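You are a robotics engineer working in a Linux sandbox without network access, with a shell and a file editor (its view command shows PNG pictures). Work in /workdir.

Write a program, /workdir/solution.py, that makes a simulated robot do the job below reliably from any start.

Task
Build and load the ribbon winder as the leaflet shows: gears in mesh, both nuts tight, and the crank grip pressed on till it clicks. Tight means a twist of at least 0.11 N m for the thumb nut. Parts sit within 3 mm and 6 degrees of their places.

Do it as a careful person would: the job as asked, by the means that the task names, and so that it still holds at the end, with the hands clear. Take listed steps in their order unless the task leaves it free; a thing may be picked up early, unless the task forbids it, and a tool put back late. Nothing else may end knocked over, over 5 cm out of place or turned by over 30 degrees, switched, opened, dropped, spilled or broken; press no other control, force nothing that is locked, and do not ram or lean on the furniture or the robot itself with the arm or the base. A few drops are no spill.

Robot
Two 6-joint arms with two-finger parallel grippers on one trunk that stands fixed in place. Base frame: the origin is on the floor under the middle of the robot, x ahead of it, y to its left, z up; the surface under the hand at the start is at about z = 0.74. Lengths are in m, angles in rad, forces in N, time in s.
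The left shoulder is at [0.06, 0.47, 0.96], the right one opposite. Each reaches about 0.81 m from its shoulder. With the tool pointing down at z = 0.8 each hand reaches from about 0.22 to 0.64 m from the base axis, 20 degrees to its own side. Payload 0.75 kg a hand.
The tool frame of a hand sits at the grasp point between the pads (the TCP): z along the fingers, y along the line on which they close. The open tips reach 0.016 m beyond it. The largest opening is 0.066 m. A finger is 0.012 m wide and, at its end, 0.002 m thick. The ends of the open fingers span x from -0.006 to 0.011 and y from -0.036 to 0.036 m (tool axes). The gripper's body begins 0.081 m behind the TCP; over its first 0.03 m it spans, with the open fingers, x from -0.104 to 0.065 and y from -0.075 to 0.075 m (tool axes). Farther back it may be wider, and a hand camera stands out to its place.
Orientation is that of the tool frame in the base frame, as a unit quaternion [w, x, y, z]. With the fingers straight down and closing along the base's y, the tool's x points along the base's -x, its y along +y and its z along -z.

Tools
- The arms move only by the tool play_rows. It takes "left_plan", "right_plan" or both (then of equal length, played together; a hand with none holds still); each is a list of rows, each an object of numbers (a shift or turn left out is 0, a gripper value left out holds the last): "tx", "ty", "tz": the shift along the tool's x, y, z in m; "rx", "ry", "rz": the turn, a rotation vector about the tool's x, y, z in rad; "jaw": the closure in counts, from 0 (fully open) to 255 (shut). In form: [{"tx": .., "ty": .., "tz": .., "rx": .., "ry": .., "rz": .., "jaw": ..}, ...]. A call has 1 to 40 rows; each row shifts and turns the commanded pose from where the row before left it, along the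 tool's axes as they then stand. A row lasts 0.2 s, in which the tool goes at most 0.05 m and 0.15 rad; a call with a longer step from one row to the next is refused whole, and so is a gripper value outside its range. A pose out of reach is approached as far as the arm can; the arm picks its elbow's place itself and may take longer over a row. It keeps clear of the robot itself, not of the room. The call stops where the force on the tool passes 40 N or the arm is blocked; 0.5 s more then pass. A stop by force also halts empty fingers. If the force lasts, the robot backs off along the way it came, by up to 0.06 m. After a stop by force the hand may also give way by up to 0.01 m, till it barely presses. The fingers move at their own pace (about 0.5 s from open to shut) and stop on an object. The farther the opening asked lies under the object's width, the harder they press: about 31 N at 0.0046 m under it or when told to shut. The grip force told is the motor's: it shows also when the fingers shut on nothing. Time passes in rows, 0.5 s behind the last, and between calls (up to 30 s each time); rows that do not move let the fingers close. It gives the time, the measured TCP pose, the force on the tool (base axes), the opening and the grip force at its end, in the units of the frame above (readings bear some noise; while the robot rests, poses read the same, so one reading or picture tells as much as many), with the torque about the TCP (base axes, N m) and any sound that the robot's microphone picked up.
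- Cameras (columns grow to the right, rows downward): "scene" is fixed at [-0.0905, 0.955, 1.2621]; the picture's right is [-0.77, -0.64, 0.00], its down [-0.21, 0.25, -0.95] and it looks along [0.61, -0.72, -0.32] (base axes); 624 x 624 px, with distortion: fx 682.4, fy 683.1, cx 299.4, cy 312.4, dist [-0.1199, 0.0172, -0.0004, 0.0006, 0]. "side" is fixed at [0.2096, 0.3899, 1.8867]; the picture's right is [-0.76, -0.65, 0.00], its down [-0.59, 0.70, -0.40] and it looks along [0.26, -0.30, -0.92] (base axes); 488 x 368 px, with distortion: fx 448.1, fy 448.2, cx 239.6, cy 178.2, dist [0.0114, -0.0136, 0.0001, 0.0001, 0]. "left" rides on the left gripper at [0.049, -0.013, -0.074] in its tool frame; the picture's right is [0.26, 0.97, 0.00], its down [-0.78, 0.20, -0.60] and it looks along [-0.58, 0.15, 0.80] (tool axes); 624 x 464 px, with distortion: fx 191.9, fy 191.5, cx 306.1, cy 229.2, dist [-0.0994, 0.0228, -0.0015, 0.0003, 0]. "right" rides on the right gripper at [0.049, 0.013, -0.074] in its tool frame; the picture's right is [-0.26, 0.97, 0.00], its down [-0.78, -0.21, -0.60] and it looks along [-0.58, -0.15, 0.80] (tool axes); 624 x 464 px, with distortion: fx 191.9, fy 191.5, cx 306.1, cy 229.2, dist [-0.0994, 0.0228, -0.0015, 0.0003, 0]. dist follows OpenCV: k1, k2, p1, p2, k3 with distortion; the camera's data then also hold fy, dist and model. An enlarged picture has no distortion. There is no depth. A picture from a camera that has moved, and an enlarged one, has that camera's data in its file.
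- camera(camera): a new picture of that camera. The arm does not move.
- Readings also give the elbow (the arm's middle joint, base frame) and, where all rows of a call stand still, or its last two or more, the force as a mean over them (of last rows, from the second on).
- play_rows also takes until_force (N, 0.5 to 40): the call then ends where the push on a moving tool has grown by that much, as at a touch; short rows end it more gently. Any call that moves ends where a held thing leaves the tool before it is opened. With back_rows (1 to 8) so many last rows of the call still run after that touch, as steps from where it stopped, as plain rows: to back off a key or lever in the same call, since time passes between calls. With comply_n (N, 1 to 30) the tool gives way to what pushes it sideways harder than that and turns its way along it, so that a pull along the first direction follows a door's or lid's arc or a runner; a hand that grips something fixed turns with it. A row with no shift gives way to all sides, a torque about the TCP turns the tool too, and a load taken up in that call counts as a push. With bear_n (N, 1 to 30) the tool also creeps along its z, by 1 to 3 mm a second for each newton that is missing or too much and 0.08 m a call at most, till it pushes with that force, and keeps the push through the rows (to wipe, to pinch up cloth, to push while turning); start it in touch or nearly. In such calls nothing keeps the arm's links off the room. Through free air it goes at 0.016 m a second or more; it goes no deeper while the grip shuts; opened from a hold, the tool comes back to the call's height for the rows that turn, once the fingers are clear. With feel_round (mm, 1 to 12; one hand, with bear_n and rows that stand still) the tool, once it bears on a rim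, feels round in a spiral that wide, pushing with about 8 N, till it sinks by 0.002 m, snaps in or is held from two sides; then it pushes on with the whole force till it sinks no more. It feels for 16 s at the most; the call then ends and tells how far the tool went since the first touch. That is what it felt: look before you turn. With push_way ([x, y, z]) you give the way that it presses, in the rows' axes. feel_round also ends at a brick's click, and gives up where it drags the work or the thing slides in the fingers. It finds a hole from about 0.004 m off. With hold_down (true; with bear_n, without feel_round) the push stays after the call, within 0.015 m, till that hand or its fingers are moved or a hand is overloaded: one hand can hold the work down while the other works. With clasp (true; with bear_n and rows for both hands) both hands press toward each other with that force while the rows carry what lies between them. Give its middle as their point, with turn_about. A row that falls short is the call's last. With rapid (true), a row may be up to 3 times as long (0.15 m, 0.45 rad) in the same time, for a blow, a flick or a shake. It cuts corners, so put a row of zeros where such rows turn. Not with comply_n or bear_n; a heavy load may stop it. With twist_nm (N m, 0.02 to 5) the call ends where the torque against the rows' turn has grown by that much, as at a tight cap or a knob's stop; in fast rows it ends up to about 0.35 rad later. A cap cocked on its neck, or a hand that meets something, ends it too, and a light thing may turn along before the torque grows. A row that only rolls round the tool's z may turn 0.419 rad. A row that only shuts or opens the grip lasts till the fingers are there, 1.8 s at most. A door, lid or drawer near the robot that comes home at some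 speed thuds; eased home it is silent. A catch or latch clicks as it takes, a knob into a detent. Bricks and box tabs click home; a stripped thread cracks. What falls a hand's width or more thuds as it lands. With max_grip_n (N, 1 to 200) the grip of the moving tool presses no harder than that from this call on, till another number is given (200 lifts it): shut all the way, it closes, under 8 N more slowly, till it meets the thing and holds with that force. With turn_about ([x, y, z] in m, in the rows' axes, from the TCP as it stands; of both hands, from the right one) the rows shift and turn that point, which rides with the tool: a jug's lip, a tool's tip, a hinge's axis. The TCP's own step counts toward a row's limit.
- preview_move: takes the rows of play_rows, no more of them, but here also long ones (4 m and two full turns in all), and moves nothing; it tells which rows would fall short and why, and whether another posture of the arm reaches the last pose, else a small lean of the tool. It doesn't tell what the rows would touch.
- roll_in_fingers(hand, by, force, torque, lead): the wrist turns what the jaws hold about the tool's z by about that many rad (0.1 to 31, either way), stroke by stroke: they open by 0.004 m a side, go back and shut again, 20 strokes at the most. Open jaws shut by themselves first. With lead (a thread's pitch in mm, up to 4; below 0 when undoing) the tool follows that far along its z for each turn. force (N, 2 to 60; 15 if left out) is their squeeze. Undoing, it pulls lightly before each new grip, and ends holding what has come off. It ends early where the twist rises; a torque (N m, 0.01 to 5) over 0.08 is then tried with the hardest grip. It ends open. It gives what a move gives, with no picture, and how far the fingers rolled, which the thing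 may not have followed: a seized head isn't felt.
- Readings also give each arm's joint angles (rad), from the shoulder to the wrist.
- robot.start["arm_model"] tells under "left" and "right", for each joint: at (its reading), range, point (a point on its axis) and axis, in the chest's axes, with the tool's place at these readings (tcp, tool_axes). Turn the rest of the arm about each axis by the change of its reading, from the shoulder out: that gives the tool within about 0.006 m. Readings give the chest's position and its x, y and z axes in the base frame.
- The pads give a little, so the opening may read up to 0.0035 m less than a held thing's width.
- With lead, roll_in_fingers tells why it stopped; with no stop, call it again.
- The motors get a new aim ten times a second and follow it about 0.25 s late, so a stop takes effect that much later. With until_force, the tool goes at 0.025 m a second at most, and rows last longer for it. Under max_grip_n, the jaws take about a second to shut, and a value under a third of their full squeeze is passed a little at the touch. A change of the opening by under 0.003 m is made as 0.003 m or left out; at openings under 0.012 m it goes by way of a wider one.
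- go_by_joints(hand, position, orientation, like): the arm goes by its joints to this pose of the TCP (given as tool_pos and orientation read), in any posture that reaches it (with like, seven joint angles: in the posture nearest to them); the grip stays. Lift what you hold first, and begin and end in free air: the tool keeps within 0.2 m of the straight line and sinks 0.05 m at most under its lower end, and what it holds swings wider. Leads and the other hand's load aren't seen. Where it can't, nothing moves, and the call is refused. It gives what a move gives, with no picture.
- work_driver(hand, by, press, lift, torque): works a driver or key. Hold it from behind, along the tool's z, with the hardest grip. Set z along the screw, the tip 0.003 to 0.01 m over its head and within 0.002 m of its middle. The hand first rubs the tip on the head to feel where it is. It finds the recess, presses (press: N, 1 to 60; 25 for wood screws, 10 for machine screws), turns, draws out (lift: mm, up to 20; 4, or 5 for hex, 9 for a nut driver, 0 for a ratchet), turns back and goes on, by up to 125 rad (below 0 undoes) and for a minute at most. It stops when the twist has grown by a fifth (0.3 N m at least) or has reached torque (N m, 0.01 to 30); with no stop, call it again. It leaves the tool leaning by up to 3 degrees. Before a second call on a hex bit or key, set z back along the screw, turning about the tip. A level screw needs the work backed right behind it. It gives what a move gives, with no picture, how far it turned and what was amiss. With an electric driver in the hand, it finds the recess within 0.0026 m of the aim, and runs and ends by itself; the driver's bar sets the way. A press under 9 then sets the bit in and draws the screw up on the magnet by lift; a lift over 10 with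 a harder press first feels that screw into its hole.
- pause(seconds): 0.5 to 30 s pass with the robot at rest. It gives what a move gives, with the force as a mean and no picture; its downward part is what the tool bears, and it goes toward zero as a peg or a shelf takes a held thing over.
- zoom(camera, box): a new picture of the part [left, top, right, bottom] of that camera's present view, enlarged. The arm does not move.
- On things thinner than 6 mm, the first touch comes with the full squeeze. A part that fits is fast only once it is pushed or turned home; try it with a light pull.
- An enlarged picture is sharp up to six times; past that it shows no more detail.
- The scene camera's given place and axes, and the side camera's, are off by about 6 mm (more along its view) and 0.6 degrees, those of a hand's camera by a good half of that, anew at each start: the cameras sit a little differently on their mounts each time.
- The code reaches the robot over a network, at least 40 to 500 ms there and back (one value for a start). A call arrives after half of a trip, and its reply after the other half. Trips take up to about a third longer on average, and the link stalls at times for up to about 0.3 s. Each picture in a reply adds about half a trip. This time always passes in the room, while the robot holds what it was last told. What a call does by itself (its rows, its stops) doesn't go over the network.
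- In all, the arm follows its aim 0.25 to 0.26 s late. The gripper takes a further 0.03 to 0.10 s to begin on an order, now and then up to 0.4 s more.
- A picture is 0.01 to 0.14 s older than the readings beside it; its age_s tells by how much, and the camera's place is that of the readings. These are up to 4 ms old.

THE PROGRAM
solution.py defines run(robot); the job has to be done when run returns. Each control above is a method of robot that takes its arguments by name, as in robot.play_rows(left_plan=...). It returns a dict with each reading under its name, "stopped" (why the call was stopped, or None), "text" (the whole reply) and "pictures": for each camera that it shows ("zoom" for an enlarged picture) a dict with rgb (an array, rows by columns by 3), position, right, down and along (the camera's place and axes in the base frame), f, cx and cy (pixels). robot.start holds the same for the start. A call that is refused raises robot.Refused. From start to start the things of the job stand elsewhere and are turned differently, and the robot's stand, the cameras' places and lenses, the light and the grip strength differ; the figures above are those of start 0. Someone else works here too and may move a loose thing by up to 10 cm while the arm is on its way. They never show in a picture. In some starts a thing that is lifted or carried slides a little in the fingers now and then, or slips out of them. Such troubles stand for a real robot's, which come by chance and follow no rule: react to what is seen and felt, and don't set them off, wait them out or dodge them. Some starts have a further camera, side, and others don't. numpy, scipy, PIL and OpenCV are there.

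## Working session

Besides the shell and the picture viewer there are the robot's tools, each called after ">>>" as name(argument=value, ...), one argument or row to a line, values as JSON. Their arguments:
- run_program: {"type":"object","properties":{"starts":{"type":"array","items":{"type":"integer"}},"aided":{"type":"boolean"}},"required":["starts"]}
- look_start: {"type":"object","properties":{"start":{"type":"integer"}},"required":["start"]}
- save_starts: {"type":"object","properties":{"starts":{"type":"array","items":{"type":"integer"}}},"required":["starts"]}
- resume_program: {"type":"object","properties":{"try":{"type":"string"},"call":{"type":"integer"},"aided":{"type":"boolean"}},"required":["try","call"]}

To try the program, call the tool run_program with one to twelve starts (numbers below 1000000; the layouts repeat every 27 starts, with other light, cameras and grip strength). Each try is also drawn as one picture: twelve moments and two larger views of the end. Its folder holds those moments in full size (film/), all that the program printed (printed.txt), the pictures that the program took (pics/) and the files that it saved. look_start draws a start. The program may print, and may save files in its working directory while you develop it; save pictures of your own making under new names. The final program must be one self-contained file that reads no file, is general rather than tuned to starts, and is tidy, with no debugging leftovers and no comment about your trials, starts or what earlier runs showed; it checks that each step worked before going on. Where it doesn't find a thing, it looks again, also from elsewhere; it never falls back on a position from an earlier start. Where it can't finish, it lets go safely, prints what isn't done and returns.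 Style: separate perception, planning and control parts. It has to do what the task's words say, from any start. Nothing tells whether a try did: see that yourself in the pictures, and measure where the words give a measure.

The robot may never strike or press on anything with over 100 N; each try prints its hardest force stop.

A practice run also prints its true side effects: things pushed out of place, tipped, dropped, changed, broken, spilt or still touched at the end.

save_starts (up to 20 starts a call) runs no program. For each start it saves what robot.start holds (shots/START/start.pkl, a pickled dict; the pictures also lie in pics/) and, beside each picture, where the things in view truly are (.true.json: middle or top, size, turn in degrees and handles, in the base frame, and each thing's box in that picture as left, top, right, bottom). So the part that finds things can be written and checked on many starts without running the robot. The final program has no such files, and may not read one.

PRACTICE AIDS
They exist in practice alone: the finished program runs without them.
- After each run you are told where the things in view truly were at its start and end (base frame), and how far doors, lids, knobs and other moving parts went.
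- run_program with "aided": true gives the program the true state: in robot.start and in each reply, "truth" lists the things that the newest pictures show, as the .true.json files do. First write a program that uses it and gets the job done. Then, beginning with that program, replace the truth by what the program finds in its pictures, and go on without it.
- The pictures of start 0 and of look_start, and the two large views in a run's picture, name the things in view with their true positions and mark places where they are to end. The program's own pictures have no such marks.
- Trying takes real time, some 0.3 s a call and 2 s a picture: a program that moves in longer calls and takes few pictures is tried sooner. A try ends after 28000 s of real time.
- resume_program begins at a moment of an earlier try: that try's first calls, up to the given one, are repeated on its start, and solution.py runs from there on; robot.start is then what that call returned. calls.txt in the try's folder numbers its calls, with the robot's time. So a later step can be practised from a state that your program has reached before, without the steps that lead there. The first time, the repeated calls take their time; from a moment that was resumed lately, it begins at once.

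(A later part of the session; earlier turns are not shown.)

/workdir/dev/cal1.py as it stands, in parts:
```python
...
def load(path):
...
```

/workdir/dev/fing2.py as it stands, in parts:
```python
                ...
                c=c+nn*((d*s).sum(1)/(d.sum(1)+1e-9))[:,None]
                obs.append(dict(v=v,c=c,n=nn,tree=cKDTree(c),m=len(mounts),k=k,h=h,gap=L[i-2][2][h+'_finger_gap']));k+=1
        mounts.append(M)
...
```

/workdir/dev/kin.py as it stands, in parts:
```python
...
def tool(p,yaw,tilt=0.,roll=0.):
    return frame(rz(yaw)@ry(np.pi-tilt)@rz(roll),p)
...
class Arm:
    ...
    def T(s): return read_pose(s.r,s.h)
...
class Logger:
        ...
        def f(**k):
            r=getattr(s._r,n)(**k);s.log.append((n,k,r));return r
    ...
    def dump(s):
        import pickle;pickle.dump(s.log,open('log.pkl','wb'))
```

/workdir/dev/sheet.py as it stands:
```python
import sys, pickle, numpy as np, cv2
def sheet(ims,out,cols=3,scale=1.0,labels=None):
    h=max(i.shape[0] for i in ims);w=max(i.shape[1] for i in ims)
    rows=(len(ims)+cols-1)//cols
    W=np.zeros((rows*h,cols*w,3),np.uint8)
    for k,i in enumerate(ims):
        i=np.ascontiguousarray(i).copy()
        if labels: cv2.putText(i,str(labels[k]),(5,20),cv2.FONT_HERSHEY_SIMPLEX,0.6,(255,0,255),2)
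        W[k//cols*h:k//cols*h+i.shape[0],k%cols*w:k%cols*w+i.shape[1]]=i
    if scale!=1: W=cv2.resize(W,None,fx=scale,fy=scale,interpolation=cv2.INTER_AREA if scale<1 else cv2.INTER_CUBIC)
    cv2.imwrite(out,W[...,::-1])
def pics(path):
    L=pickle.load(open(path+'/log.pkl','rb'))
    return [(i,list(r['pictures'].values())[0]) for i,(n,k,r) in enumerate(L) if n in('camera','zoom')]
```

```bash
cd /workdir; cat > src/00_head.py <<'E'
"""Builds and loads the ribbon winder.

The file has five parts: geometry and models, perception, planning, control and the job itself.
Lengths are in metres unless a table says millimetres; poses are 4 x 4 matrices in the base frame.
"""
import itertools
from dataclasses import dataclass

import cv2
import numpy as np
from scipy import ndimage
from scipy.spatial.transform import Rotation

MM = 0.001
DEG = np.pi / 180
UP = np.array([0.0, 0.0, 1.0])
SIDES = {"right": -1, "left": 1}


class Trouble(Exception):
    """A step that did not work out."""


# ======================================================================================
# Geometry
# ======================================================================================

def rot(vector):
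    return cv2.Rodrigues(np.asarray(vector, float))[0]


def rotvec(matrix):
    return Rotation.from_matrix(matrix).as_rotvec()


def ry(angle):
    c, s = np.cos(angle), np.sin(angle)
    return np.array([[c, 0, s], [0, 1, 0], [-s, 0, c]])


def rz(angle):
    c, s = np.cos(angle), np.sin(angle)
    return np.array([[c, -s, 0], [s, c, 0], [0, 0, 1]])


def frame(axes=np.eye(3), origin=(0, 0, 0)):
    pose = np.eye(4)
    pose[:3, :3], pose[:3, 3] = axes, origin
    return pose


def shift(x, y, z):
    return frame(origin=(x, y, z))


def inv(pose):
    return frame(pose[:3, :3].T, -pose[:3, :3].T @ pose[:3, 3])


def apply(pose, points):
    return np.asarray(points) @ pose[:3, :3].T + pose[:3, 3]


def twisted(pose, twist):
    """The pose turned about its own origin by twist[:3] and moved by twist[3:], in base axes."""
    return frame(rot(twist[:3]) @ pose[:3, :3], pose[:3, 3] + twist[3:])


def twist_between(start, end):
    return np.r_[rotvec(end[:3, :3] @ start[:3, :3].T), end[:3, 3] - start[:3, 3]]


def raised(pose, height):
    return shift(0, 0, height) @ pose


def norm(vectors):
    return np.linalg.norm(vectors, axis=-1)


def unit(vectors):
    return vectors / (norm(vectors)[..., None] + 1e-12)


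def wrap(angle):
    return (angle + np.pi) % (2 * np.pi) - np.pi


def bearing(vector):
    return np.arctan2(vector[1], vector[0])


def yaw_of(pose):
    return bearing(pose[:3, 0])


def lean_of(pose):
    return np.arccos(np.clip(pose[2, 2], -1, 1))


def turn_onto(start, end):
    """The least rotation that takes one unit vector to another."""
    axis = np.cross(start, end)
    if norm(axis) < 1e-9:
        axis = 1e-9 * np.cross(start, [0.6, 0.8, 0])
    return rot(axis / norm(axis) * np.arctan2(norm(axis), start @ end))

E
cat > src/10_arm.py <<'E'

# ======================================================================================
# Model of an arm and its gripper
# ======================================================================================

UPPER_ARM = np.array([0.06, 0.0, 0.3])
FOREARM = 0.3
HAND = 0.1997
JOINT_AXES = (2, 1, 1, 2, 1, 2)
JOINT_RANGE = np.array([[-2.9, 2.9], [-1.7, 1.15], [0.3, 3.0], [-2.9, 2.9], [-1.75, 2.1], [-2.9, 2.9]])
FULL_GAP = 0.066
TIP = 0.016
PINCH = np.array([0.0036, 0.0, TIP])


class ArmModel:
    """Kinematics of one arm, with the joint offsets and the camera mount found by calibration."""

    def __init__(self, side, start):
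        self.side = side
        self.signs = np.array([-1, 1, 1, -1, 1, -1]) if side == "left" else np.ones(6)
        self.shoulder = np.add(start["chest position"], start["arm_model"][side]["point"][1])
        picture = start["pictures"][side]
        axes = Rotation.from_matrix(np.transpose([picture[key] for key in ("right", "down", "along")]))
        self.given_mount = inv(self.read_pose(start)) @ frame(axes.as_matrix(), picture["position"])
        self.errors = np.zeros(12)

    @property
    def offsets(self):
        return self.errors[:6]

    @property
    def mount(self):
        return twisted(self.given_mount, self.errors[6:])

    def links(self, q):
        steps = (frame(rz(q[0]), self.shoulder), frame(ry(q[1])), frame(ry(q[2]), UPPER_ARM),
                 frame(rz(q[3]), FOREARM * UP), frame(ry(q[4])), frame(rz(q[5]), HAND * UP))
        return list(itertools.accumulate(steps, np.matmul))

    def forward(self, q):
        return self.links(q)[-1]

    def screws(self, q, point):
        """The twist about the point that each joint gives, as the columns of a matrix."""
        return np.array([np.r_[link[:3, axis], np.cross(link[:3, axis], point - link[:3, 3])]
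                         for link, axis in zip(self.links(q), JOINT_AXES)]).T

    def inverse(self, pose):
        """The joint angles, elbow up, that give the pose; None if it is out of reach."""
        wrist = pose[:3, 3] - HAND * pose[:3, 2] - self.shoulder
        upper, crook = norm(UPPER_ARM), np.arctan2(UPPER_ARM[0], UPPER_ARM[2])
        cosine = (wrist @ wrist - upper ** 2 - FOREARM ** 2) / (2 * upper * FOREARM)
        if abs(cosine) > 1:
            return None
        bend = np.arccos(cosine)
        waist = bearing(wrist)
        shoulder = (np.arctan2(norm(wrist[:2]), wrist[2]) - crook
                    - np.arctan2(FOREARM * np.sin(bend), upper + FOREARM * cosine))
        rest = (rz(waist) @ ry(shoulder + bend + crook)).T @ pose[:3, :3]
        return np.array([waist, shoulder, bend + crook, bearing(rest[:, 2]), lean_of(rest),
                         np.arctan2(rest[2, 1], -rest[2, 0])])

    def read_joints(self, reply):
        return np.array(reply[self.side + "_joint angles"])[[0, 1, 3, 4, 5, 6]] * self.signs

    def read_pose(self, reply):
        return frame(self.forward(self.read_joints(reply))[:3, :3], reply[self.side + "_tool_pos"])

    def true_pose(self, reply):
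        """Where the tool really is when the motors read as in the reply."""
        q = self.read_joints(reply)
        return self.forward(q + self.offsets) @ inv(self.forward(q)) @ self.read_pose(reply)


def finger_ridges(back, gap, sign):
    """The four corners of a finger's section, so far behind its tip, in the tool frame."""
    low, high = -1.28 * MM - 0.358 * back, 8.58 * MM + 0.199 * back
    inner, outer = gap / 2 - 0.07 * MM + 0.1 * back, gap / 2 + 1.82 * MM + 0.443 * back
    return np.array([[x, sign * y, TIP - back] for x, y in
                     ((low, inner), (high, inner), (high, outer), (low, outer))])


class Hull:
    """A convex body between two four-cornered sections."""

    def __init__(self, front, back):
        self.corners = np.vstack([front, back])
        faces = [front, back] + [np.array([front[i - 1], front[i], back[i]]) for i in range(4)]
        normals = unit(np.array([np.cross(face[1] - face[0], face[2] - face[0]) for face in faces]))
        anchors = np.array([face[0] for face in faces])
        self.normals = normals * np.sign(np.sum(normals * (anchors - self.corners.mean(0)), 1))[:, None]
        self.levels = np.sum(self.normals * anchors, 1)

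    @classmethod
    def box(cls, xs, ys, zs):
        ring = ((xs[0], ys[0]), (xs[1], ys[0]), (xs[1], ys[1]), (xs[0], ys[1]))
        return cls(*(np.array([[x, y, z] for x, y in ring]) for z in zs))

    def distance(self, points):
        """A lower bound of each point's distance from the body, below zero inside it."""
        return (points @ self.normals.T - self.levels).max(-1)

    def entry(self, eye, rays, margin):
        """How far each ray goes till it meets the body; infinite if it misses."""
        rate = rays @ self.normals.T
        with np.errstate(divide="ignore", invalid="ignore"):
            reach = (self.levels + margin - self.normals @ eye) / rate
        near, far = np.where(rate < 0, reach, 0).max(-1), np.where(rate >= 0, reach, np.inf).min(-1)
        return np.where(near < far, near, np.inf)


def finger_hulls(gap):
    hulls = []
    for sign in (1, -1):
        hulls.append(Hull(finger_ridges(0, gap, sign), finger_ridges(0.06, gap, sign)))
        knuckle = [finger_ridges(back, gap, sign) for back in (0.045, 0.097)]
        knuckle[0][1:3, 0] += 0.002
        knuckle[1][1:3, 0] += 0.006
        hulls.append(Hull(*knuckle))
    return hulls


BODY_HULLS = [Hull.box((-0.104, 0.065), (-0.075, 0.075), (-0.16, -0.081)),
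              Hull.box((0.03, 0.068), (-0.032, 0.032), (-0.09, -0.068))]

E
cat > src/20_shapes.py <<'E'

# ======================================================================================
# Models of the things
# ======================================================================================

class Shape:
    """A thing made of upright cylinders, with the edges that it shows. Given in millimetres.

    solids: (radius, bottom, top, x, y); rims: (radius, height, x, y); paths: polylines.
    """

    def __init__(self, solids=(), rims=(), paths=(), step=2.5):
        self.solids = np.array([(*solid, 0, 0)[:5] for solid in solids], float).reshape(-1, 5) * MM
        self.step = step * MM
        points, tangents = [], []
        for radius, height, x, y in ((*rim, 0, 0)[:4] for rim in rims):
            angles = np.linspace(0, 2 * np.pi, int(np.clip(2 * np.pi * radius / step, 14, 56)), endpoint=False)
            ring = np.c_[np.cos(angles), np.sin(angles), 0 * angles]
            points.append((ring * radius + [x, y, height]) * MM)
            tangents.append(np.cross(UP, ring))
        for path in paths:
            for start, end in itertools.pairwise(np.array(path, float) * MM):
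                line, along = self.segment(start, end)
                points.append(line)
                tangents.append(along)
        self.points, self.tangents = np.vstack(points), np.vstack(tangents)

    def segment(self, start, end):
        count = max(1, round(norm(end - start) / self.step))
        shares = (np.arange(count)[:, None] + 0.5) / count
        return start + (end - start) * shares, np.tile(unit(end - start), (count, 1))

    def edges(self, eye):
        """Points and tangents of the edges that show from the eye, all in the shape's own frame."""
        pieces = [(self.points, self.tangents)]
        for radius, bottom, top, x, y in self.solids:
            toward = eye[:2] - (x, y)
            if top - bottom > 4 * MM and norm(toward) > 1.5 * radius:
                for angle in bearing(toward) + np.array([1, -1]) * np.arccos(radius / norm(toward)):
                    foot = np.array([x + radius * np.cos(angle), y + radius * np.sin(angle), 0])
                    pieces.append(self.segment(foot + (bottom + MM) * UP, foot + (top - MM) * UP))
        points, tangents = (np.vstack(column) for column in zip(*pieces))
        shown = ~self.hides(points, eye, -0.15 * MM)
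        return points[shown], tangents[shown]

    def hides(self, points, eye, margin):
        """Which of the points a solid, grown by the margin, hides from the eye."""
        radius, bottom, top = self.solids[:, :3].T
        way = (eye - points)[:, None]
        start = points[:, None, :2] - self.solids[:, 3:]
        a = np.sum(way[..., :2] ** 2, -1) + 1e-12
        b = np.sum(way[..., :2] * start, -1)
        root = np.sqrt(np.maximum(b * b - a * (np.sum(start ** 2, -1) - (radius + margin) ** 2), 0))
        levels = np.array([bottom - margin - points[:, 2:], top + margin - points[:, 2:]]) / (way[..., 2] + 1e-12)
        enter = np.maximum(np.maximum((-b - root) / a, levels.min(0)), 0)
        leave = np.minimum(np.minimum((-b + root) / a, levels.max(0)), 1)
        return (enter < leave).any(1)


def rectangle(length, width, height):
    return [(x * length / 2, y * width / 2, height) for x, y in ((-1, -1), (1, -1), (1, 1), (-1, 1), (-1, -1))]


BOARD_SIZE = (260, 230, 14)
PLATE_SIZE = (225, 100, 9.5)
BOARD = Shape(paths=[rectangle(*BOARD_SIZE)], step=10)
PLATE = Shape(paths=[rectangle(*PLATE_SIZE)], step=8)

E
cat > src/30_view.py <<'E'

# ======================================================================================
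# Perception: pictures and edges
# ======================================================================================

class View:
    """A picture from a hand's camera, with the readings of the moment."""

    def __init__(self, picture, model, reply):
        self.model, self.reply = model, reply
        self.gap = reply[model.side + "_finger_gap"]
        self.image = cv2.GaussianBlur(picture["rgb"].astype(np.float32), (0, 0), 0.6)
        self.size = np.array(self.image.shape[1::-1])
        self.focal = np.array([picture["f"], picture.get("fy", picture["f"])])
        self.centre = np.array([picture["cx"], picture["cy"]])
        self.distortion = np.array(picture.get("dist", np.zeros(5)), float)
        self.finger_depth = None
        self.update()

    def update(self):
        """Takes over the arm's present calibration."""
        self.tool = self.model.true_pose(self.reply)
        self.pose = self.tool @ self.model.mount
        self.eye = self.pose[:3, 3]

    def project(self, points):
        local = (points - self.eye) @ self.pose[:3, :3]
        flat = local[..., :2] / np.maximum(local[..., 2:], np.maximum(1e-4, norm(local)[..., None] / 3))
        x, y = flat[..., 0], flat[..., 1]
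        k1, k2, p1, p2, k3 = self.distortion
        r2 = x * x + y * y
        gain = 1 + r2 * (k1 + r2 * (k2 + r2 * k3))
        return np.stack([x * gain + 2 * p1 * x * y + p2 * (r2 + 2 * x * x),
                         y * gain + 2 * p2 * x * y + p1 * (r2 + 2 * y * y)], -1) * self.focal + self.centre

    def rays(self, pixels):
        """Unit rays through the pixels, in the camera's axes."""
        flat = ((pixels - self.centre) / self.focal).reshape(-1, 1, 2)
        flat = cv2.undistortPointsIter(flat, np.eye(3), self.distortion, None, None, (3, 12, 1e-5))[:, 0]
        return unit(np.c_[flat, np.ones(len(flat))]).reshape(*pixels.shape[:-1], 3)

    def sample(self, pixels, image=None, mode=cv2.INTER_LINEAR):
        image = self.image if image is None else image
        grid = pixels.reshape(len(pixels), -1, 2).astype(np.float32)
        values = cv2.remap(image, grid, None, mode, borderMode=cv2.BORDER_REPLICATE)
        return values.reshape(pixels.shape[:-1] + image.shape[2:])

    def clear(self, pixels, distance):
        """Which pixels lie in the picture with no finger nearer than the distance."""
        if self.finger_depth is None:
            mount = self.model.mount
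            grid = np.dstack(np.meshgrid(*(np.arange(0.0, size + 2, 3) for size in self.size)))
            rays = self.rays(grid) @ mount[:3, :3].T
            depth = np.min([hull.entry(mount[:3, 3], rays, 0.5 * MM) for hull in finger_hulls(self.gap)], 0)
            depth[rays[..., 2] < -0.05] = 0
            self.finger_depth = cv2.erode(np.minimum(depth, 9).astype(np.float32), np.ones((3, 3)))
        inside = np.all((pixels > 2) & (pixels < self.size - 3), -1)
        return inside & (self.sample(pixels / 3, self.finger_depth, cv2.INTER_NEAREST) > distance)


@dataclass
class Matches:
    """Edge points of a model against the edges found beside them in one picture."""
    rows: np.ndarray       # pixels that each point moves across its edge, per twist of the model
    misses: np.ndarray     # pixels from each point to the edge found
    weights: np.ndarray    # zero where no edge was found
    pixels: np.ndarray

    def normal_equations(self, tolerance):
        weights = self.weights / (1 + (self.misses / tolerance) ** 2) / tolerance ** 2
        return self.rows.T @ (self.rows * weights[:, None]), self.rows.T @ (weights * self.misses)

    def support(self, tolerance):
        """How many of the points lie on an edge."""
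        return np.sum(self.weights * np.exp(-0.5 * (self.misses / tolerance) ** 2))


def shown_edges(view, shape, pose, others=(), behind_fingers=True):
    """The model's edge points that the view shows: places, pixels and edge normals in the picture."""
    points, tangents = shape.edges(apply(inv(pose), view.eye))
    points, tangents = apply(pose, points), tangents @ pose[:3, :3].T
    pixels = view.project(points)
    along = view.project(points + 0.1 * MM * tangents) - pixels
    keep = np.ones(len(points), bool)
    if behind_fingers and len(points):
        keep = view.clear(pixels, norm(points - view.eye) + 3 * MM)
    for other, place in others:
        keep &= ~other.hides(apply(inv(place), points), apply(inv(place), view.eye), 0.7 * MM)
    return points[keep], pixels[keep], unit(along[keep] @ [[0, 1], [-1, 0]])


def match_edges(view, shape, pose, reach, others=(), region=None, behind_fingers=True):
    """Looks across each shown edge point, so many pixels either way, for the best edge.

    With a region (a picture of values from 0 to 1) only its border counts.
    """
    points, pixels, normals = shown_edges(view, shape, pose, others, behind_fingers)
    if not len(points):
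        return Matches(np.zeros((0, 6)), np.zeros(0), np.zeros(0), pixels)
    step = 0.5 if reach < 8 else 1.0
    offsets = np.arange(-reach - 2, reach + 2.01, step)
    line = pixels[:, None] + normals[:, None] * offsets[:, None]
    colours = np.sqrt(view.sample(line) + 8)
    strength = norm(ndimage.gaussian_filter1d(colours, 0.6 / step, 1, order=1, mode="nearest")) / step
    merit = np.sqrt(strength) * np.exp(-0.5 * (offsets / (0.7 * reach)) ** 2)
    merit[:, 1:-1] *= (strength[:, 1:-1] >= strength[:, :-2]) & (strength[:, 1:-1] >= strength[:, 2:])
    merit[:, abs(offsets) > reach] = 0
    if behind_fingers:
        merit *= view.clear(line, norm(points - view.eye)[:, None] + 3 * MM)
    if region is not None:
        inward = (view.sample(line - 2 * normals[:, None], region) - view.sample(line + 2 * normals[:, None], region))
        merit *= np.maximum(-inward, 0) ** 2 * (-inward > 0.3)
    index, best = np.arange(len(points)), np.clip(merit.argmax(1), 1, len(offsets) - 2)
    before, peak, after = (strength[index, best + side] for side in (-1, 0, 1))
    misses = offsets[best] + step * np.clip((after - before) / (2 * (2 * peak - before - after) + 1e-6), -1, 1)
    weights = (merit[index, best] > 0) * np.clip((peak - 0.1) / 0.4, 0, 1)
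    moved = view.project(points[:, None] + 0.1 * MM * np.eye(3)) - pixels[:, None]
    slopes = np.einsum("nij,nj->ni", moved, normals) / (0.1 * MM)
    return Matches(np.c_[np.cross(points - pose[:3, 3], slopes), slopes], misses, weights, pixels)

E
cat > dev/load.py <<'E'
import sys,glob,pickle,time; sys.path.insert(0,'/workdir/dev')
from sheet import sheet
def source(upto=99): return ''.join(open(f).read() for f in sorted(glob.glob('/workdir/src/*.py')) if int(f.split('/')[-1][:2])<=upto)
open('/tmp/sol_dev.py','w').write(source()); sys.path.insert(0,'/tmp')
from sol_dev import *
np.set_printoptions(suppress=True,linewidth=190,precision=2)
def load_survey(path):
    L=pickle.load(open(path+'/log.pkl','rb'));S=L[0][2];M={h:ArmModel(h,S) for h in SIDES};V=[];F={};th={};last=S
    for n,a,r in L:
        if r and 'time_s' in r: last=r
        if r and 'truth' in r: 
            c={}
            for t in r['truth']: c.setdefault(t['name'],[]).append(t)
            for k in c:
                if len(c[k])>=len(th.get(k,[])): th[k]=c[k]
        if n=='camera': V.append(View(r['pictures'][a['camera']],M[a['camera']],last))
        if n=='zoom' and a['camera'] not in F: F[a['camera']]=View(r['pictures']['zoom'],M[a['camera']],last)
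    return M,V,F,th
def draw(v,items,scale=1,mask=False):
    im=np.clip(v.image,0,255).astype(np.uint8)
    if mask:
        g=np.dstack(np.meshgrid(np.arange(v.size[0]*1.),np.arange(v.size[1]*1.)));im[~v.clear(g,5),2]+=70
    im=cv2.resize(im,None,fx=scale,fy=scale,interpolation=cv2.INTER_CUBIC)
    for px,col in items:
        for u in px: cv2.circle(im,tuple(np.round(((u+.5)*scale-.5)*8).astype(int).tolist()),6,col,-1,cv2.LINE_AA,3)
    return im
E
cat > /tmp/s.py <<'E'
from load import *
for p in sorted(glob.glob('runs/007_*')):
    M,V,F,th=load_survey(p)
    for v in (V[1],V[8]):
        b=th['gear board' if v is V[1] else 'spool board'][0]['centre']
        g=np.dstack(np.meshgrid(np.linspace(-.1,.1,20),np.linspace(-.09,.09,20),[0]));P=g.reshape(-1,3)+[b[0],b[1],.754]
        W=g.reshape(-1,3)*[.3,1,1]+[.35,b[1],.74]
        c=[np.median(v.sample(v.project(Q)),0) for Q in (P,W)]
        print(p[-7:],v.model.side,*[np.r_[np.log(k[1]/k[0]),np.log(k[2]/k[0]),k[1]] for k in c],np.log(c[0]/c[0][0])-np.log(c[1]/c[1][0]))
M,V,F,th=load_survey('runs/007_start2')
sheet([draw(v,[],mask=True) for v in (V[1],V[8],F['left'],F['right'])],'/tmp/a.png',2)
E
PYTHONPATH=dev python /tmp/s.py
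```

```text
Traceback (most recent call last):
  File "/tmp/s.py", line 1, in <module>
    from load import *
  File "/workdir/dev/load.py", line 2, in <module>
    from sheet import sheet
  File "/workdir/dev/sheet.py", line 1, in <module>
    import sys, pickle, numpy as np, cv2
ModuleNotFoundError: No module named 'cv2'
```

View /tmp/a.png

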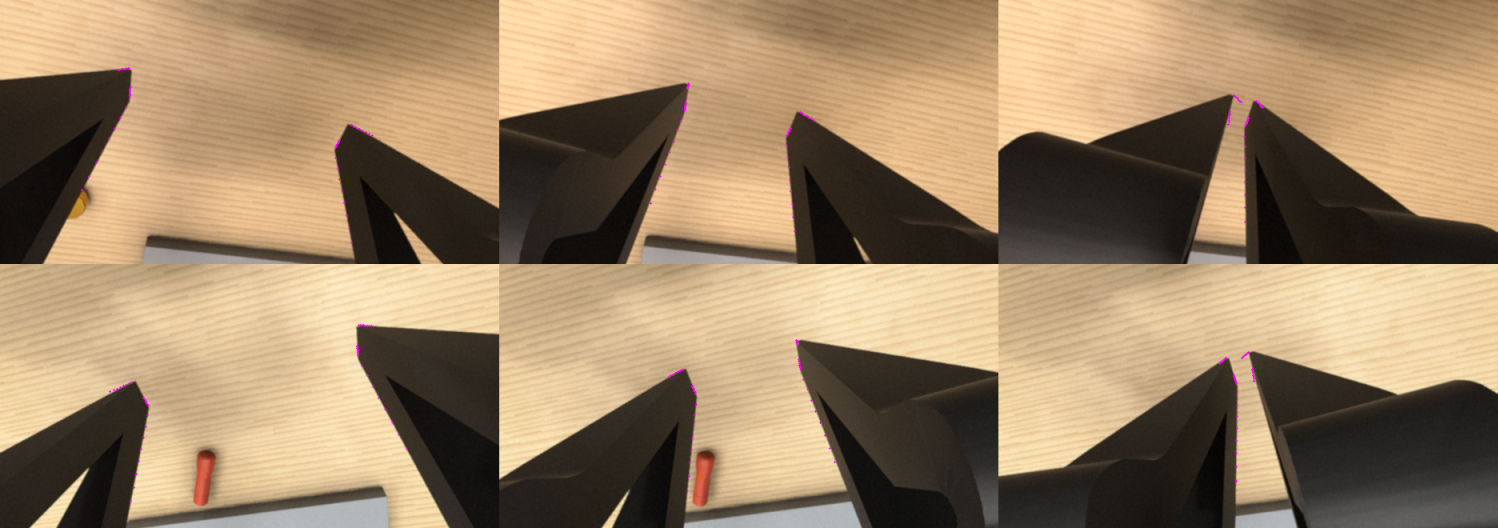

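```bash
cd /workdir; cp /tmp/s.py dev/t.py; python dev/t.py
```

```text
_start0 right [  0.02   0.03 181.25] [ -0.12  -0.33 210.04] [0.   0.13 0.36]
_start0 left [ -0.05  -0.05 145.37] [ -0.17  -0.42 174.99] [0.   0.12 0.38]
_start1 right [ -0.04  -0.11 137.73] [ -0.2   -0.54 164.58] [0.   0.16 0.43]
_start1 left [ -0.06  -0.11 109.23] [ -0.2   -0.54 137.08] [0.   0.14 0.43]
start10 right [  0.03   0.06 152.19] [ -0.13  -0.36 181.68] [0.   0.16 0.41]
start10 left [  0.02   0.07 120.61] [ -0.14  -0.33 139.23] [0.   0.16 0.4 ]
_start2 right [  0.    -0.01 155.17] [ -0.16  -0.42 188.39] [0.   0.16 0.41]
_start2 left [ -0.01  -0.01 114.71] [ -0.16  -0.44 136.99] [0.   0.15 0.43]
_start3 right [  0.07   0.08 191.53] [ -0.08  -0.32 227.25] [0.   0.14 0.4 ]
_start3 left [  0.     0.   161.79] [  0.01  -0.2  183.94] [ 0.  -0.   0.2]
_start4 right [ -0.04  -0.09 139.95] [ -0.2   -0.47 160.42] [0.   0.16 0.38]
_start4 left [ -0.05  -0.05 123.16] [ -0.19  -0.48 152.21] [0.   0.14 0.43]
_start5 right [ -0.03  -0.04 194.53] [ -0.13  -0.38 223.19] [0.   0.09 0.34]
_start5 left [ -0.02  -0.   120.36] [ -0.16  -0.39 150.62] [0.   0.13 0.39]
_start7 right [  0.04   0.05 155.05] [ -0.12  -0.34 182.98] [0.   0.15 0.38]
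_start7 left [  0.05   0.08 150.77] [ -0.09  -0.31 189.39] [0.   0.15 0.39]
_start8 right [ -0.02  -0.02 135.7 ] [ -0.17  -0.43 163.36] [0.   0.15 0.41]
_start8 left [  0.03   0.08 143.96] [ -0.13  -0.31 179.55] [0.   0.15 0.39]
_start9 right [  0.03   0.03 182.72] [ -0.13  -0.32 190.76] [0.   0.16 0.35]
_start9 left [ -0.02  -0.01 112.69] [ -0.17  -0.44 139.58] [0.   0.15 0.43]
```

View /tmp/a.png

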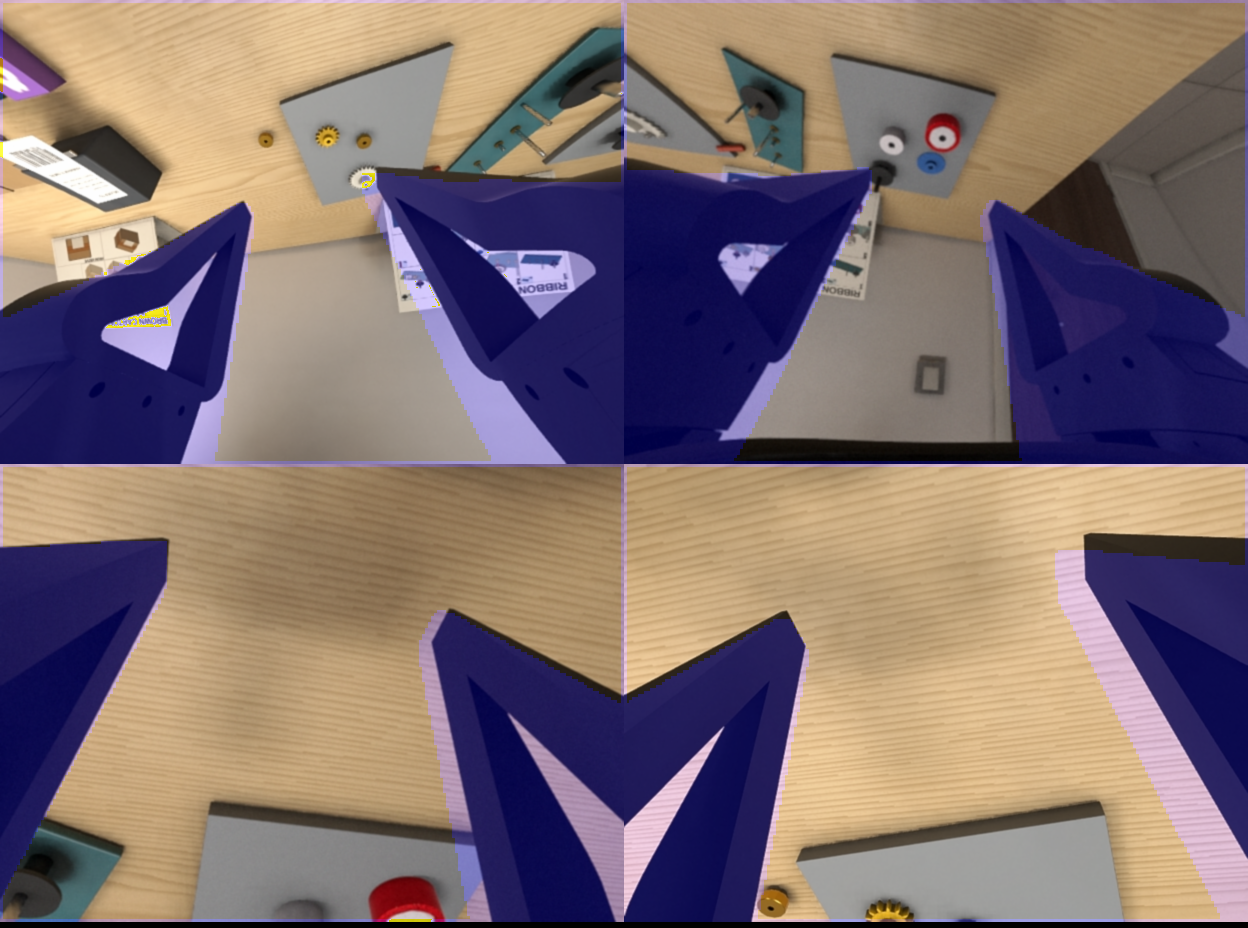

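```bash
cd /workdir; python - <<'E'
s=open('src/30_view.py').read()
s=s.replace('''        inward = (view.sample(line - 2 * normals[:, None], region) - view.sample(line + 2 * normals[:, None], region))
        merit *= np.maximum(-inward, 0) ** 2 * (-inward > 0.3)
''','''        drop = view.sample(line - 2 * normals[:, None], region) - view.sample(line + 2 * normals[:, None], region)
        merit *= drop ** 2 * (drop > 0.3)
''')
s=s.replace('''    def update(self):
        """Takes over the arm's present calibration."""
''','''    def update(self):
        """Takes over the arm's present calibration."""
''')
s=s.replace('''        self.errors = np.zeros(12)
''','''        self.errors = np.zeros(12)
''')
s=s.replace('''

@dataclass
class Matches:''','''
    def sees(self, points):
        return self.clear(self.project(points), norm(points - self.eye))

    def tints(self):
        """Per pixel: the logarithms of green over red and of blue over red, and the brightness."""
        logs = np.log(self.image + 4)
        return np.dstack([logs[..., 1:] - logs[..., :1] - self.model.tint, self.image.max(2)]).astype(np.float32)


@dataclass
class Matches:''')
open('src/30_view.py','w').write(s)
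s=open('src/10_arm.py').read()
s=s.replace('''        self.errors = np.zeros(12)
''','''        self.errors = np.zeros(12)
        self.tint = np.zeros(2)
''')
open('src/10_arm.py','w').write(s)
E
cat > src/35_calib.py <<'E'

# ======================================================================================
# Perception: calibration of the arms on the fingers, the two boards and the base plate
# ======================================================================================

TABLE_GUESS = 0.74
WORK_AREA = ((0.22, 0.76), (-0.58, 0.52))
WOOD_TINT = np.array([-0.15, -0.41])
ERROR_SPREAD = np.r_[np.array([1, 1, 1, 3, 3, 5]) * DEG, [0.35 * DEG] * 3, np.array([4, 3, 6]) * MM]
READING_SPREAD = np.r_[[0.05 * DEG] * 3, [0.25 * MM] * 3]


def ramp(values, low, high):
    return np.clip((values - low) / (high - low), 0, 1).astype(np.float32)


def ground_grid(height, step, area=WORK_AREA):
    xs, ys = (np.arange(low, high, step) for low, high in area)
    return np.dstack([*np.meshgrid(xs, ys, indexing="ij"), np.full((len(xs), len(ys)), height)])


def balance_white(model, views):
    """Finds the camera's colour cast from the wood, which fills most of the work area."""
    grid = ground_grid(TABLE_GUESS, 0.01, ((0.24, 0.42), (-0.5, 0.5)))
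    model.tint = np.zeros(2)
    wood = np.vstack([view.sample(view.project(grid), view.tints())[view.sees(grid)] for view in views])
    unclipped = wood[:, 2] <= max(245, np.percentile(wood[:, 2], 20))
    model.tint = np.median(wood[unclipped, :2], 0) - WOOD_TINT


def surface_regions(view):
    """Pictures of how much each pixel looks like the grey boards and like the teal plate."""
    green, blue, bright = view.tints().transpose(2, 0, 1)
    teal = ramp(green, 0.15, 0.3) * ramp(blue - green, 0.3, 0.2)
    return {BOARD: ramp(blue, -0.26, -0.14) * ramp(green, 0.25, 0.12) * ramp(bright, 55, 80), PLATE: teal}


def finger_outline(gap):
    paths = []
    for sign in (1, -1):
        tip, near, far = (finger_ridges(back, gap, sign) / MM for back in (0, 0.022, 0.03))
        trim = np.array([0.6, 0, 0])
        paths += [path[::sign] for path in ([near[2], tip[2]], [tip[1] - trim, tip[0] + trim], [tip[0], far[0]])]
    return Shape(paths=paths, step=1.0)


def mount_rows(view, point):
    """The twist about the point that the camera gets from each error of its mount."""
    axes = view.tool[:3, :3]
    return np.block([[axes, np.zeros((3, 3))], [np.cross(axes.T, point - view.eye).T, axes]])


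def finger_equations(view, reach):
    """Normal equations for the camera's mount, from the outline of the open fingers."""
    bright = view.image.max(2)
    _, labels = cv2.connectedComponents((bright > 0.6 * np.median(bright[:40])).astype(np.uint8), connectivity=4)
    fingers = (labels != 1 + np.bincount(labels[:40].ravel())[1:].argmax()).astype(np.float32)
    matches = match_edges(view, finger_outline(view.gap), view.tool, reach, region=fingers, behind_fingers=False)
    matrix, vector = matches.normal_equations(max(0.4, reach / 4))
    rows = -mount_rows(view, view.tool[:3, 3])
    return rows.T @ matrix @ rows, rows.T @ vector, matches.support(1.0) / len(matches.misses)


def calibrate_mount(view):
    """Fits the camera's mount to a picture of the open fingers; True if it fits."""
    prior = np.diag(ERROR_SPREAD[6:] ** -2)
    for reach in (60, 50, 40, 25, 15, 8, 5, 3, 3, 3):
        matrix, vector, share = finger_equations(view, reach)
        view.model.errors[6:] += np.linalg.solve(matrix + prior, vector - prior @ view.model.errors[6:])
        view.update()
    return share > 0.7


def guess_slab(views, regions, shape, size, yaws, side=0):
    """The rough pose of a board or of the plate, from where the views show its colour."""
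    step = 0.005
    grid = ground_grid(TABLE_GUESS + size[2] * MM, step)
    votes, total = np.zeros((2,) + grid.shape[:2])
    for view, region in zip(views, regions):
        weight = view.sees(grid) / norm(grid - view.eye) ** 3
        votes += weight * view.sample(view.project(grid), region[shape])
        total += weight
    evidence = ((2 * votes - total) / (total + 1e-6)).astype(np.float32)
    offsets = ground_grid(0, step, ((-0.2, 0.2 + step / 2),) * 2)
    best = []
    for yaw in yaws:
        inside = np.all(abs(offsets @ rz(yaw))[..., :2] < np.array(size[:2]) * MM / 2, -1)
        score = cv2.filter2D(evidence, -1, inside.astype(np.float32), borderType=cv2.BORDER_CONSTANT) / inside.sum()
        score[grid[..., 1] * side < 0] = -1
        best.append((score.max(), yaw, *grid.reshape(-1, 3)[score.argmax(), :2]))
    score, yaw, x, y = max(best)
    if score < -0.2:
        raise Trouble("a board or the winder's base is not in sight")
    return frame(rz(yaw), (x, y, TABLE_GUESS))


def loosened(matrix, vector, spread):
    """Normal equations of a twist that is itself uncertain by the spread."""
    gain = np.linalg.inv(np.eye(6) + matrix * spread ** 2)
    return gain @ matrix, gain @ vector


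def calibrate_arms(models, finger_views, views):
    """Fits both arms' errors and the poses of the boards and the plate to the survey.

    Gives these poses (gear board, spool board, plate), each with its origin on the table.
    """
    regions = [surface_regions(view) for view in views]
    shapes = (BOARD, BOARD, PLATE)
    poses = [guess_slab(views, regions, BOARD, BOARD_SIZE, np.arange(-24, 25, 4) * DEG, side) for side in (-1, 1)]
    poses.append(guess_slab(views, regions, PLATE, PLATE_SIZE, np.arange(0, 180, 6) * DEG))
    first = {model: 12 * index for index, model in enumerate(models)}
    spread = np.r_[ERROR_SPREAD, ERROR_SPREAD, [0.5, 0.1, 0.1] * 3, 0.01]
    for reach in (30, 30, 25, 20, 15, 10, 7, 5, 3, 3, 2, 2):
        matrix = np.diag(spread ** -2.0)
        vector = -matrix @ np.r_[models[0].errors, models[1].errors, np.zeros(9), poses[0][2, 3] - TABLE_GUESS]
        for view in finger_views:
            part = slice(first[view.model] + 6, first[view.model] + 12)
            own_matrix, own_vector, _ = finger_equations(view, 3)
            matrix[part, part] += own_matrix
            vector[part] += own_vector
        found = dict.fromkeys(models, 0)
        for (view, region), (index, pose) in itertools.product(zip(views, regions), enumerate(poses)):
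            matches = match_edges(view, shapes[index], pose, reach, region=region[shapes[index]])
            found[view.model] += matches.support(0.7)
            model, origin = view.model, pose[:3, 3]
            rows = np.zeros((6, 34))
            rows[:, first[model]:first[model] + 12] = -np.c_[
                model.screws(model.read_joints(view.reply) + model.offsets, origin), mount_rows(view, origin)]
            rows[[2, 3, 4, 5], [24 + 3 * index, 25 + 3 * index, 26 + 3 * index, 33]] = 1
            own_matrix, own_vector = loosened(*matches.normal_equations(max(0.4, reach / 4)), READING_SPREAD)
            matrix += rows.T @ own_matrix @ rows
            vector += rows.T @ own_vector
        change = np.linalg.solve(matrix, vector)
        for model in models:
            model.errors += change[first[model]:first[model] + 12]
        poses = [twisted(pose, np.r_[0, 0, change[24 + 3 * index:27 + 3 * index], change[33]])
                 for index, pose in enumerate(poses)]
        for view in finger_views + views:
            view.update()
    if min(found.values()) < 200:
        raise Trouble("the arms could not be calibrated on the boards")
    calibrate_arms.debug = found, np.sqrt(np.diag(np.linalg.inv(matrix)))
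    return poses

E
cat >> dev/load.py <<'E'
def calib(p):
    M,V,F,th=load_survey(p);ok=[calibrate_mount(F[h]) for h in M]
    for v in V: v.update()
    for h in M: balance_white(M[h],[v for v in V if v.model is M[h]])
    return M,V,F,th,calibrate_arms(list(M.values()),list(F.values()),V),ok
E
cat > dev/t.py <<'E'
from load import *
for p in sorted(glob.glob('runs/007_*')):
    t=time.time();M,V,F,th,poses,ok=calib(p)
    r=np.concatenate([(lambda m:m.misses[m.weights>.5])(match_edges(v,s,T,2)) for v in V for s,T in zip((BOARD,BOARD,PLATE),poses)])
    print(p[-7:],ok,'%.1fs'%(time.time()-t),np.array(list(calibrate_arms.debug[0].values())),'med %.2f'%np.median(abs(r)),'z %.1f'%(poses[0][2,3]*1000),[np.r_[(T[:2,3]-th[n][0]['centre'][:2])*1000,wrap(4*(yaw_of(T)-th[n][0]['yaw']*DEG))/4/DEG] for n,T in zip(('gear board','spool board','winder base'),poses)])
    for m in M.values(): print('    ',m.errors[:9]/DEG,m.errors[9:]/MM,m.tint)
s=calibrate_arms.debug[1];print(s[:9]/DEG,s[9:12]/MM,s[24:]/MM)
E
python dev/t.py
```

```text
_start0 [np.True_, np.True_] 3.6s [855.37 901.89] med 0.26 z 737.0 [array([ 1.33, -0.9 ,  0.11]), array([0.38, 0.87, 0.11]), array([ 0.81,  0.09, -0.18])]
     [ 0.95  0.17  0.1  -2.73 -0.53  1.34  0.08 -0.32 -0.22] [-0.57 -0.56 -1.16] [0.02 0.02]
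     [-0.51 -0.08  0.37  1.65 -0.62 -0.07 -0.15 -0.25 -0.3 ] [ 0.84  1.32 -1.92] [-0.02 -0.03]
_start1 [np.True_, np.True_] 3.4s [904.73 962.37] med 0.27 z 738.9 [array([-3.61, -4.39, -0.47]), array([-0.07, -3.44, -0.62]), array([-2.07, -4.07,  0.1 ])]
     [-0.25  0.52 -0.83 -0.68  2.83 -1.57 -0.34 -0.29  0.32] [ 6.84  2.87 -6.74] [-0.06 -0.15]
     [-0.04 -0.13  0.12 -0.75 -0.18  6.13 -0.05 -0.13  0.15] [-1.3  -2.63  0.4 ] [-0.06 -0.16]
start10 [np.True_, np.True_] 3.4s [878.   924.79] med 0.25 z 737.2 [array([ 4.16, -0.96, -0.02]), array([ 3.7 , -0.04,  0.44]), array([ 4.28, -0.16, -0.56])]
     [ 0.71  0.08  0.04 -1.99 -1.33 -1.75  0.19  0.32 -0.25] [ 4.34 -1.76 -5.84] [0.01 0.03]
     [ 0.13  0.08  0.03 -0.11 -1.06 -2.01  0.19 -0.   -0.44] [ 0.16 -1.88 -0.02] [0.   0.01]
_start2 [np.True_, np.True_] 3.5s [871.78 973.8 ] med 0.27 z 735.7 [array([ 0.37, -8.51, -0.17]), array([ 5.07, -6.26, -0.58]), array([ 2.68, -7.25, -0.57])]
     [-0.3   0.63 -0.4  -1.78  1.48 -0.85 -0.13 -0.27  0.18] [-4.73 -3.92  4.25] [-0.02 -0.05]
     [-1.36  0.12  0.35  2.04 -2.88  0.34 -0.38 -0.21  0.21] [-1.75 -1.75 -0.05] [-0.02 -0.05]
_start3 [np.True_, np.True_] 3.8s [896.59 845.14] med 0.25 z 737.2 [array([1.47, 0.57, 0.27]), array([0.48, 2.03, 0.18]), array([0.76, 1.68, 0.5 ])]
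     [-0.83  0.25 -0.21  2.27  0.15  2.37 -0.24 -0.37  0.2 ] [-3.15  2.33 -1.81] [0.06 0.07]
     [-0.59 -0.06  0.5   2.2  -0.88 -3.5   0.07  0.24  0.01] [ 0.58 -4.42  3.68] [ 0.   -0.03]
_start4 [np.True_, np.True_] 3.6s [832.23 877.52] med 0.30 z 737.2 [array([2.04, 3.73, 0.4 ]), array([-3.43,  4.72,  0.54]), array([-1.82,  3.96,  0.82])]
     [ 0.98  0.07  0.08 -1.35 -1.15  1.44 -0.28 -0.49 -0.11] [2.42 1.91 2.69] [-0.05 -0.12]
     [-0.17  0.07  0.23  2.    0.91 -2.42 -0.26 -0.13 -0.14] [-0.77  2.17  2.57] [-0.05 -0.1 ]
_start5 [np.True_, np.True_] 3.6s [981.35 878.75] med 0.25 z 742.3 [array([-1.06, -2.17, -0.5 ]), array([ 0.99, -2.16, -0.16]), array([-0.31, -1.29, -0.06])]
     [-0.93 -0.51 -0.01  1.75  1.06 -0.78 -0.1  -0.33 -0.17] [ 3.11  1.12 -0.67] [-0.03 -0.04]
     [-0.32 -0.29 -0.17  0.38 -0.01  1.69  0.21  0.11  0.1 ] [-0.1  -2.25 -0.73] [-0.01 -0.02]
_start7 [np.True_, np.True_] 3.6s [839.86 919.26] med 0.28 z 741.2 [array([-2.01, -7.35, -1.2 ]), array([ 4.34, -6.56, -0.67]), array([ 1.36, -6.32, -0.58])]
     [ 0.55  0.11 -0.5  -3.43  1.78 -0.41 -0.38 -0.11  0.04] [-2.14  2.44  4.04] [0.02 0.03]
     [-0.39  0.1  -0.67 -0.63 -0.64 -0.66 -0.24 -0.3  -0.1 ] [ 2.95 -1.24 -3.48] [0.05 0.05]
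_start8 [np.True_, np.True_] 4.1s [888.89 865.63] med 0.20 z 736.3 [array([-2.7 ,  1.03,  0.18]), array([-4.71,  1.77,  0.23]), array([-4.17,  0.57,  0.59])]
     [-0.15  0.09  0.28  0.6   0.48  1.18 -0.31 -0.63 -0.24] [-3.87  2.91  2.17] [-0.03 -0.04]
     [-0.04  0.16  0.25  0.68  1.12 -1.39  0.26 -0.19  0.29] [ 3.35 -0.76  1.11] [0.02 0.04]
_start9 [np.True_, np.True_] 3.5s [886.98 831.9 ] med 0.27 z 737.2 [array([-1.62,  4.37,  0.99]), array([-8.27,  5.52,  0.72]), array([-5.13,  4.62,  0.73])]
     [ 1.86  0.7  -0.61 -3.35  0.38 -3.83  0.1  -0.07  0.05] [ 0.65 -1.29  5.34] [0.01 0.01]
     [-0.25  0.41 -0.03  2.55  2.94  0.24 -0.2   0.5  -0.01] [-1.21 -1.58 -2.54] [-0.01 -0.05]
[0.04 0.07 0.08 0.02 0.07 0.06 0.02 0.03 0.04] [0.05 0.07 0.07] [0.87 0.29 0.29 0.89 0.3  0.29 1.03 0.26 0.3  0.47]
```

```bash
cd /workdir; cat > dev/t2.py <<'E'
from load import *
import kin
from scipy.optimize import least_squares
def grav(m,q):
    F=m.links(q);ms=[(1,[0.03,0,0.2],0.8),(2,[0,0,0.1],0.32),(3,[0,0,-0.05],0.41),(4,[0,0,0.05],0.115),(5,[0,0,-0.09],0.5)];t=np.zeros(6)
    for i,c,w in ms:
        p=apply(F[i],c)
        for j in range(i+1): t[j]+=np.cross(p-F[j][:3,3],[0,0,-9.81*w])@F[j][:3,JOINT_AXES[j]]
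    return t
D=[]
for p in sorted(glob.glob('runs/007_*')):
    M,V,F,th,poses,ok=calib(p);ms=list(M.values());R=[];b=[];tag=[]
    truth=[frame(rz(th[n][0]['yaw']*DEG),[*th[n][0]['centre'][:2],.74]) for n in('gear board','spool board','winder base')]
    NP=34+2*30+8
    prev={}
    for v in V:
        m=v.model;k=ms.index(m);q=m.read_joints(v.reply);g=grav(m,q);dq=np.sign(q-prev.get(k,q));prev[k]=q
        for i,(s,T) in enumerate(zip((BOARD,BOARD,PLATE),poses)):
            mt=match_edges(v,s,T,2,region=surface_regions(v)[s]);ok=(mt.weights>.5)&(abs(mt.misses)<1.2)
            if ok.sum()<5: continue
            o=T[:3,3];S=m.screws(q+m.offsets,o);J=np.zeros((6,NP));J[:,12*k:12*k+12]=-np.c_[S,mount_rows(v,o)];J[[2,3,4,5],[24+3*i,25+3*i,26+3*i,33]]=1
            e=34+30*k;L=m.links(q)
            J[:,e:e+6]=-S*g;J[:,e+6:e+12]=-S*dq;J[3:,e+12:e+15]=-np.eye(3);J[3:,e+15]=-L[1][:3,2];J[3:,e+16]=-L[3][:3,2];J[3:,e+17]=-L[5][:3,2]
            J[:,e+18:e+24]=-S*(q-[.3*-SIDES[m.side],.4,1.3,0,1.3,0])
            A=mt.rows@J
            P,px,n=shown_edges(v,s,T)
            A[:,e+24]=((px-v.centre)*n).sum(1);A[:,e+25]=n[:,0];A[:,e+26]=n[:,1];A[:,e+27]=((px-v.centre)*n).sum(1)*(((px-v.centre)/v.focal)**2).sum(1)
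            loc=apply(inv(T),P);sz=np.array((BOARD_SIZE,BOARD_SIZE,PLATE_SIZE)[i][:2])*MM/2;out=np.c_[(abs(loc[:,:2])>sz-1e-4)*np.sign(loc[:,:2]),0*loc[:,0]]@T[:3,:3].T
            near=((v.eye-P)*out).sum(1)>0
            A[:,94+(i==2)*2]=(mt.rows[:,3:]*out).sum(1)*near;A[:,95+(i==2)*2]=(mt.rows[:,3:]*out).sum(1)*~near;A[:,98]=mt.rows[:,5]*(i==2);A[:,99]=1
            R.append(A[ok]);b.append(mt.misses[ok])
    R=np.vstack(R);b=np.concatenate(b);D.append((p,R,b,ms,poses,truth))
pickle.dump([(p,R,b,np.r_[ms[0].errors,ms[1].errors],poses,truth) for p,R,b,ms,poses,truth in D],open('/tmp/D.pkl','wb'))
E
python dev/t2.py
cat > dev/t3.py <<'E'
from load import *
D=pickle.load(open('/tmp/D.pkl','rb'))
G={'grav':(range(0,6),.005),'dir':(range(6,12),.003),'shoulder':(range(12,15),.003),'len':(range(15,18),.002),'scale':(range(18,24),.01),'f':([24],.01),'c':([25,26],1),'k':([27],.01)}
for use in([],['edge'],*[['edge',g] for g in G],['edge','shoulder','dir'],['edge']+list(G)):
    X=[];c=[];Z=[]
    for p,R,b,err,poses,truth in D:
        s=np.full(R.shape[1],1e-9);s[:34]=np.r_[ERROR_SPREAD[:6],[.1*DEG]*3,[.1*MM]*3,ERROR_SPREAD[:6],[.1*DEG]*3,[.1*MM]*3,[.5,.1,.1]*3,.01]
        for g in use:
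            if g=='edge': s[94:99]=.002;s[99]=.3
            else:
                for k in G[g][0]: s[34+k]=s[64+k]=G[g][1]
        A=R*s/.7;x=s*np.linalg.solve(A.T@A+np.eye(len(s)),A.T@b/.7);c.append(np.std(b-R@x));X.append(x);Z.append(poses[0][2,3]+x[33]-.74)
    X=np.array(X);print(use,'rms %.3f'%np.mean(c),'z %.1f +- %.1f'%(np.mean(Z)*1e3,np.std(Z)*1e3))
    if use==['edge'] or len(use)>4: print('   ',X[:,94:100].mean(0)*1e3,X[:,94:100].std(0)*1e3)
    if len(use)==2:
        i=np.array(G[use[1]][0]);Y=np.r_[X[:,34+i],X[:,64+i]]*1e3;print('    ',Y.mean(0),Y.std(0))
E
python dev/t3.py
```

```text
[] rms 0.366 z -1.6 +- 2.2
['edge'] rms 0.340 z -1.4 +- 2.3
    [-0.37 -0.2  -0.54 -0.54  0.11 46.63] [ 0.22  0.22  0.32  0.34  0.34 43.76]
['edge', 'grav'] rms 0.316 z -1.6 +- 2.0
     [ 0.   -0.1   1.3  -1.12  0.77 -0.  ] [0.   0.53 3.65 6.47 3.38 0.  ]
['edge', 'dir'] rms 0.309 z -1.6 +- 2.4
     [ 0.36 -0.05  0.15  0.13 -0.22  0.  ] [0.42 0.6  0.54 0.41 0.63 0.67]
['edge', 'shoulder'] rms 0.325 z -1.5 +- 2.1
     [ 0.    0.   -0.02] [0.03 0.84 1.99]
['edge', 'len'] rms 0.324 z -0.9 +- 2.6
     [ 0.63  0.27 -0.31] [0.83 1.01 0.82]
['edge', 'scale'] rms 0.305 z -1.3 +- 1.8
     [ 1.72  2.61  1.85 -0.51 -0.38 -0.16] [2.39 4.53 3.08 3.52 1.95 0.96]
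['edge', 'f'] rms 0.337 z -1.8 +- 2.3
     [0.84] [1.31]
['edge', 'c'] rms 0.319 z -0.8 +- 2.2
     [-484.96 -403.95] [144.68 510.44]
['edge', 'k'] rms 0.335 z -1.3 +- 2.2
     [-0.21] [1.47]
['edge', 'shoulder', 'dir'] rms 0.293 z -1.6 +- 2.2
['edge', 'grav', 'dir', 'shoulder', 'len', 'scale', 'f', 'c', 'k'] rms 0.244 z -0.4 +- 1.5
    [ 0.02  0.2  -0.52 -0.33  0.14 -1.58] [ 0.23  0.28  0.38  0.24  0.27 59.25]
```

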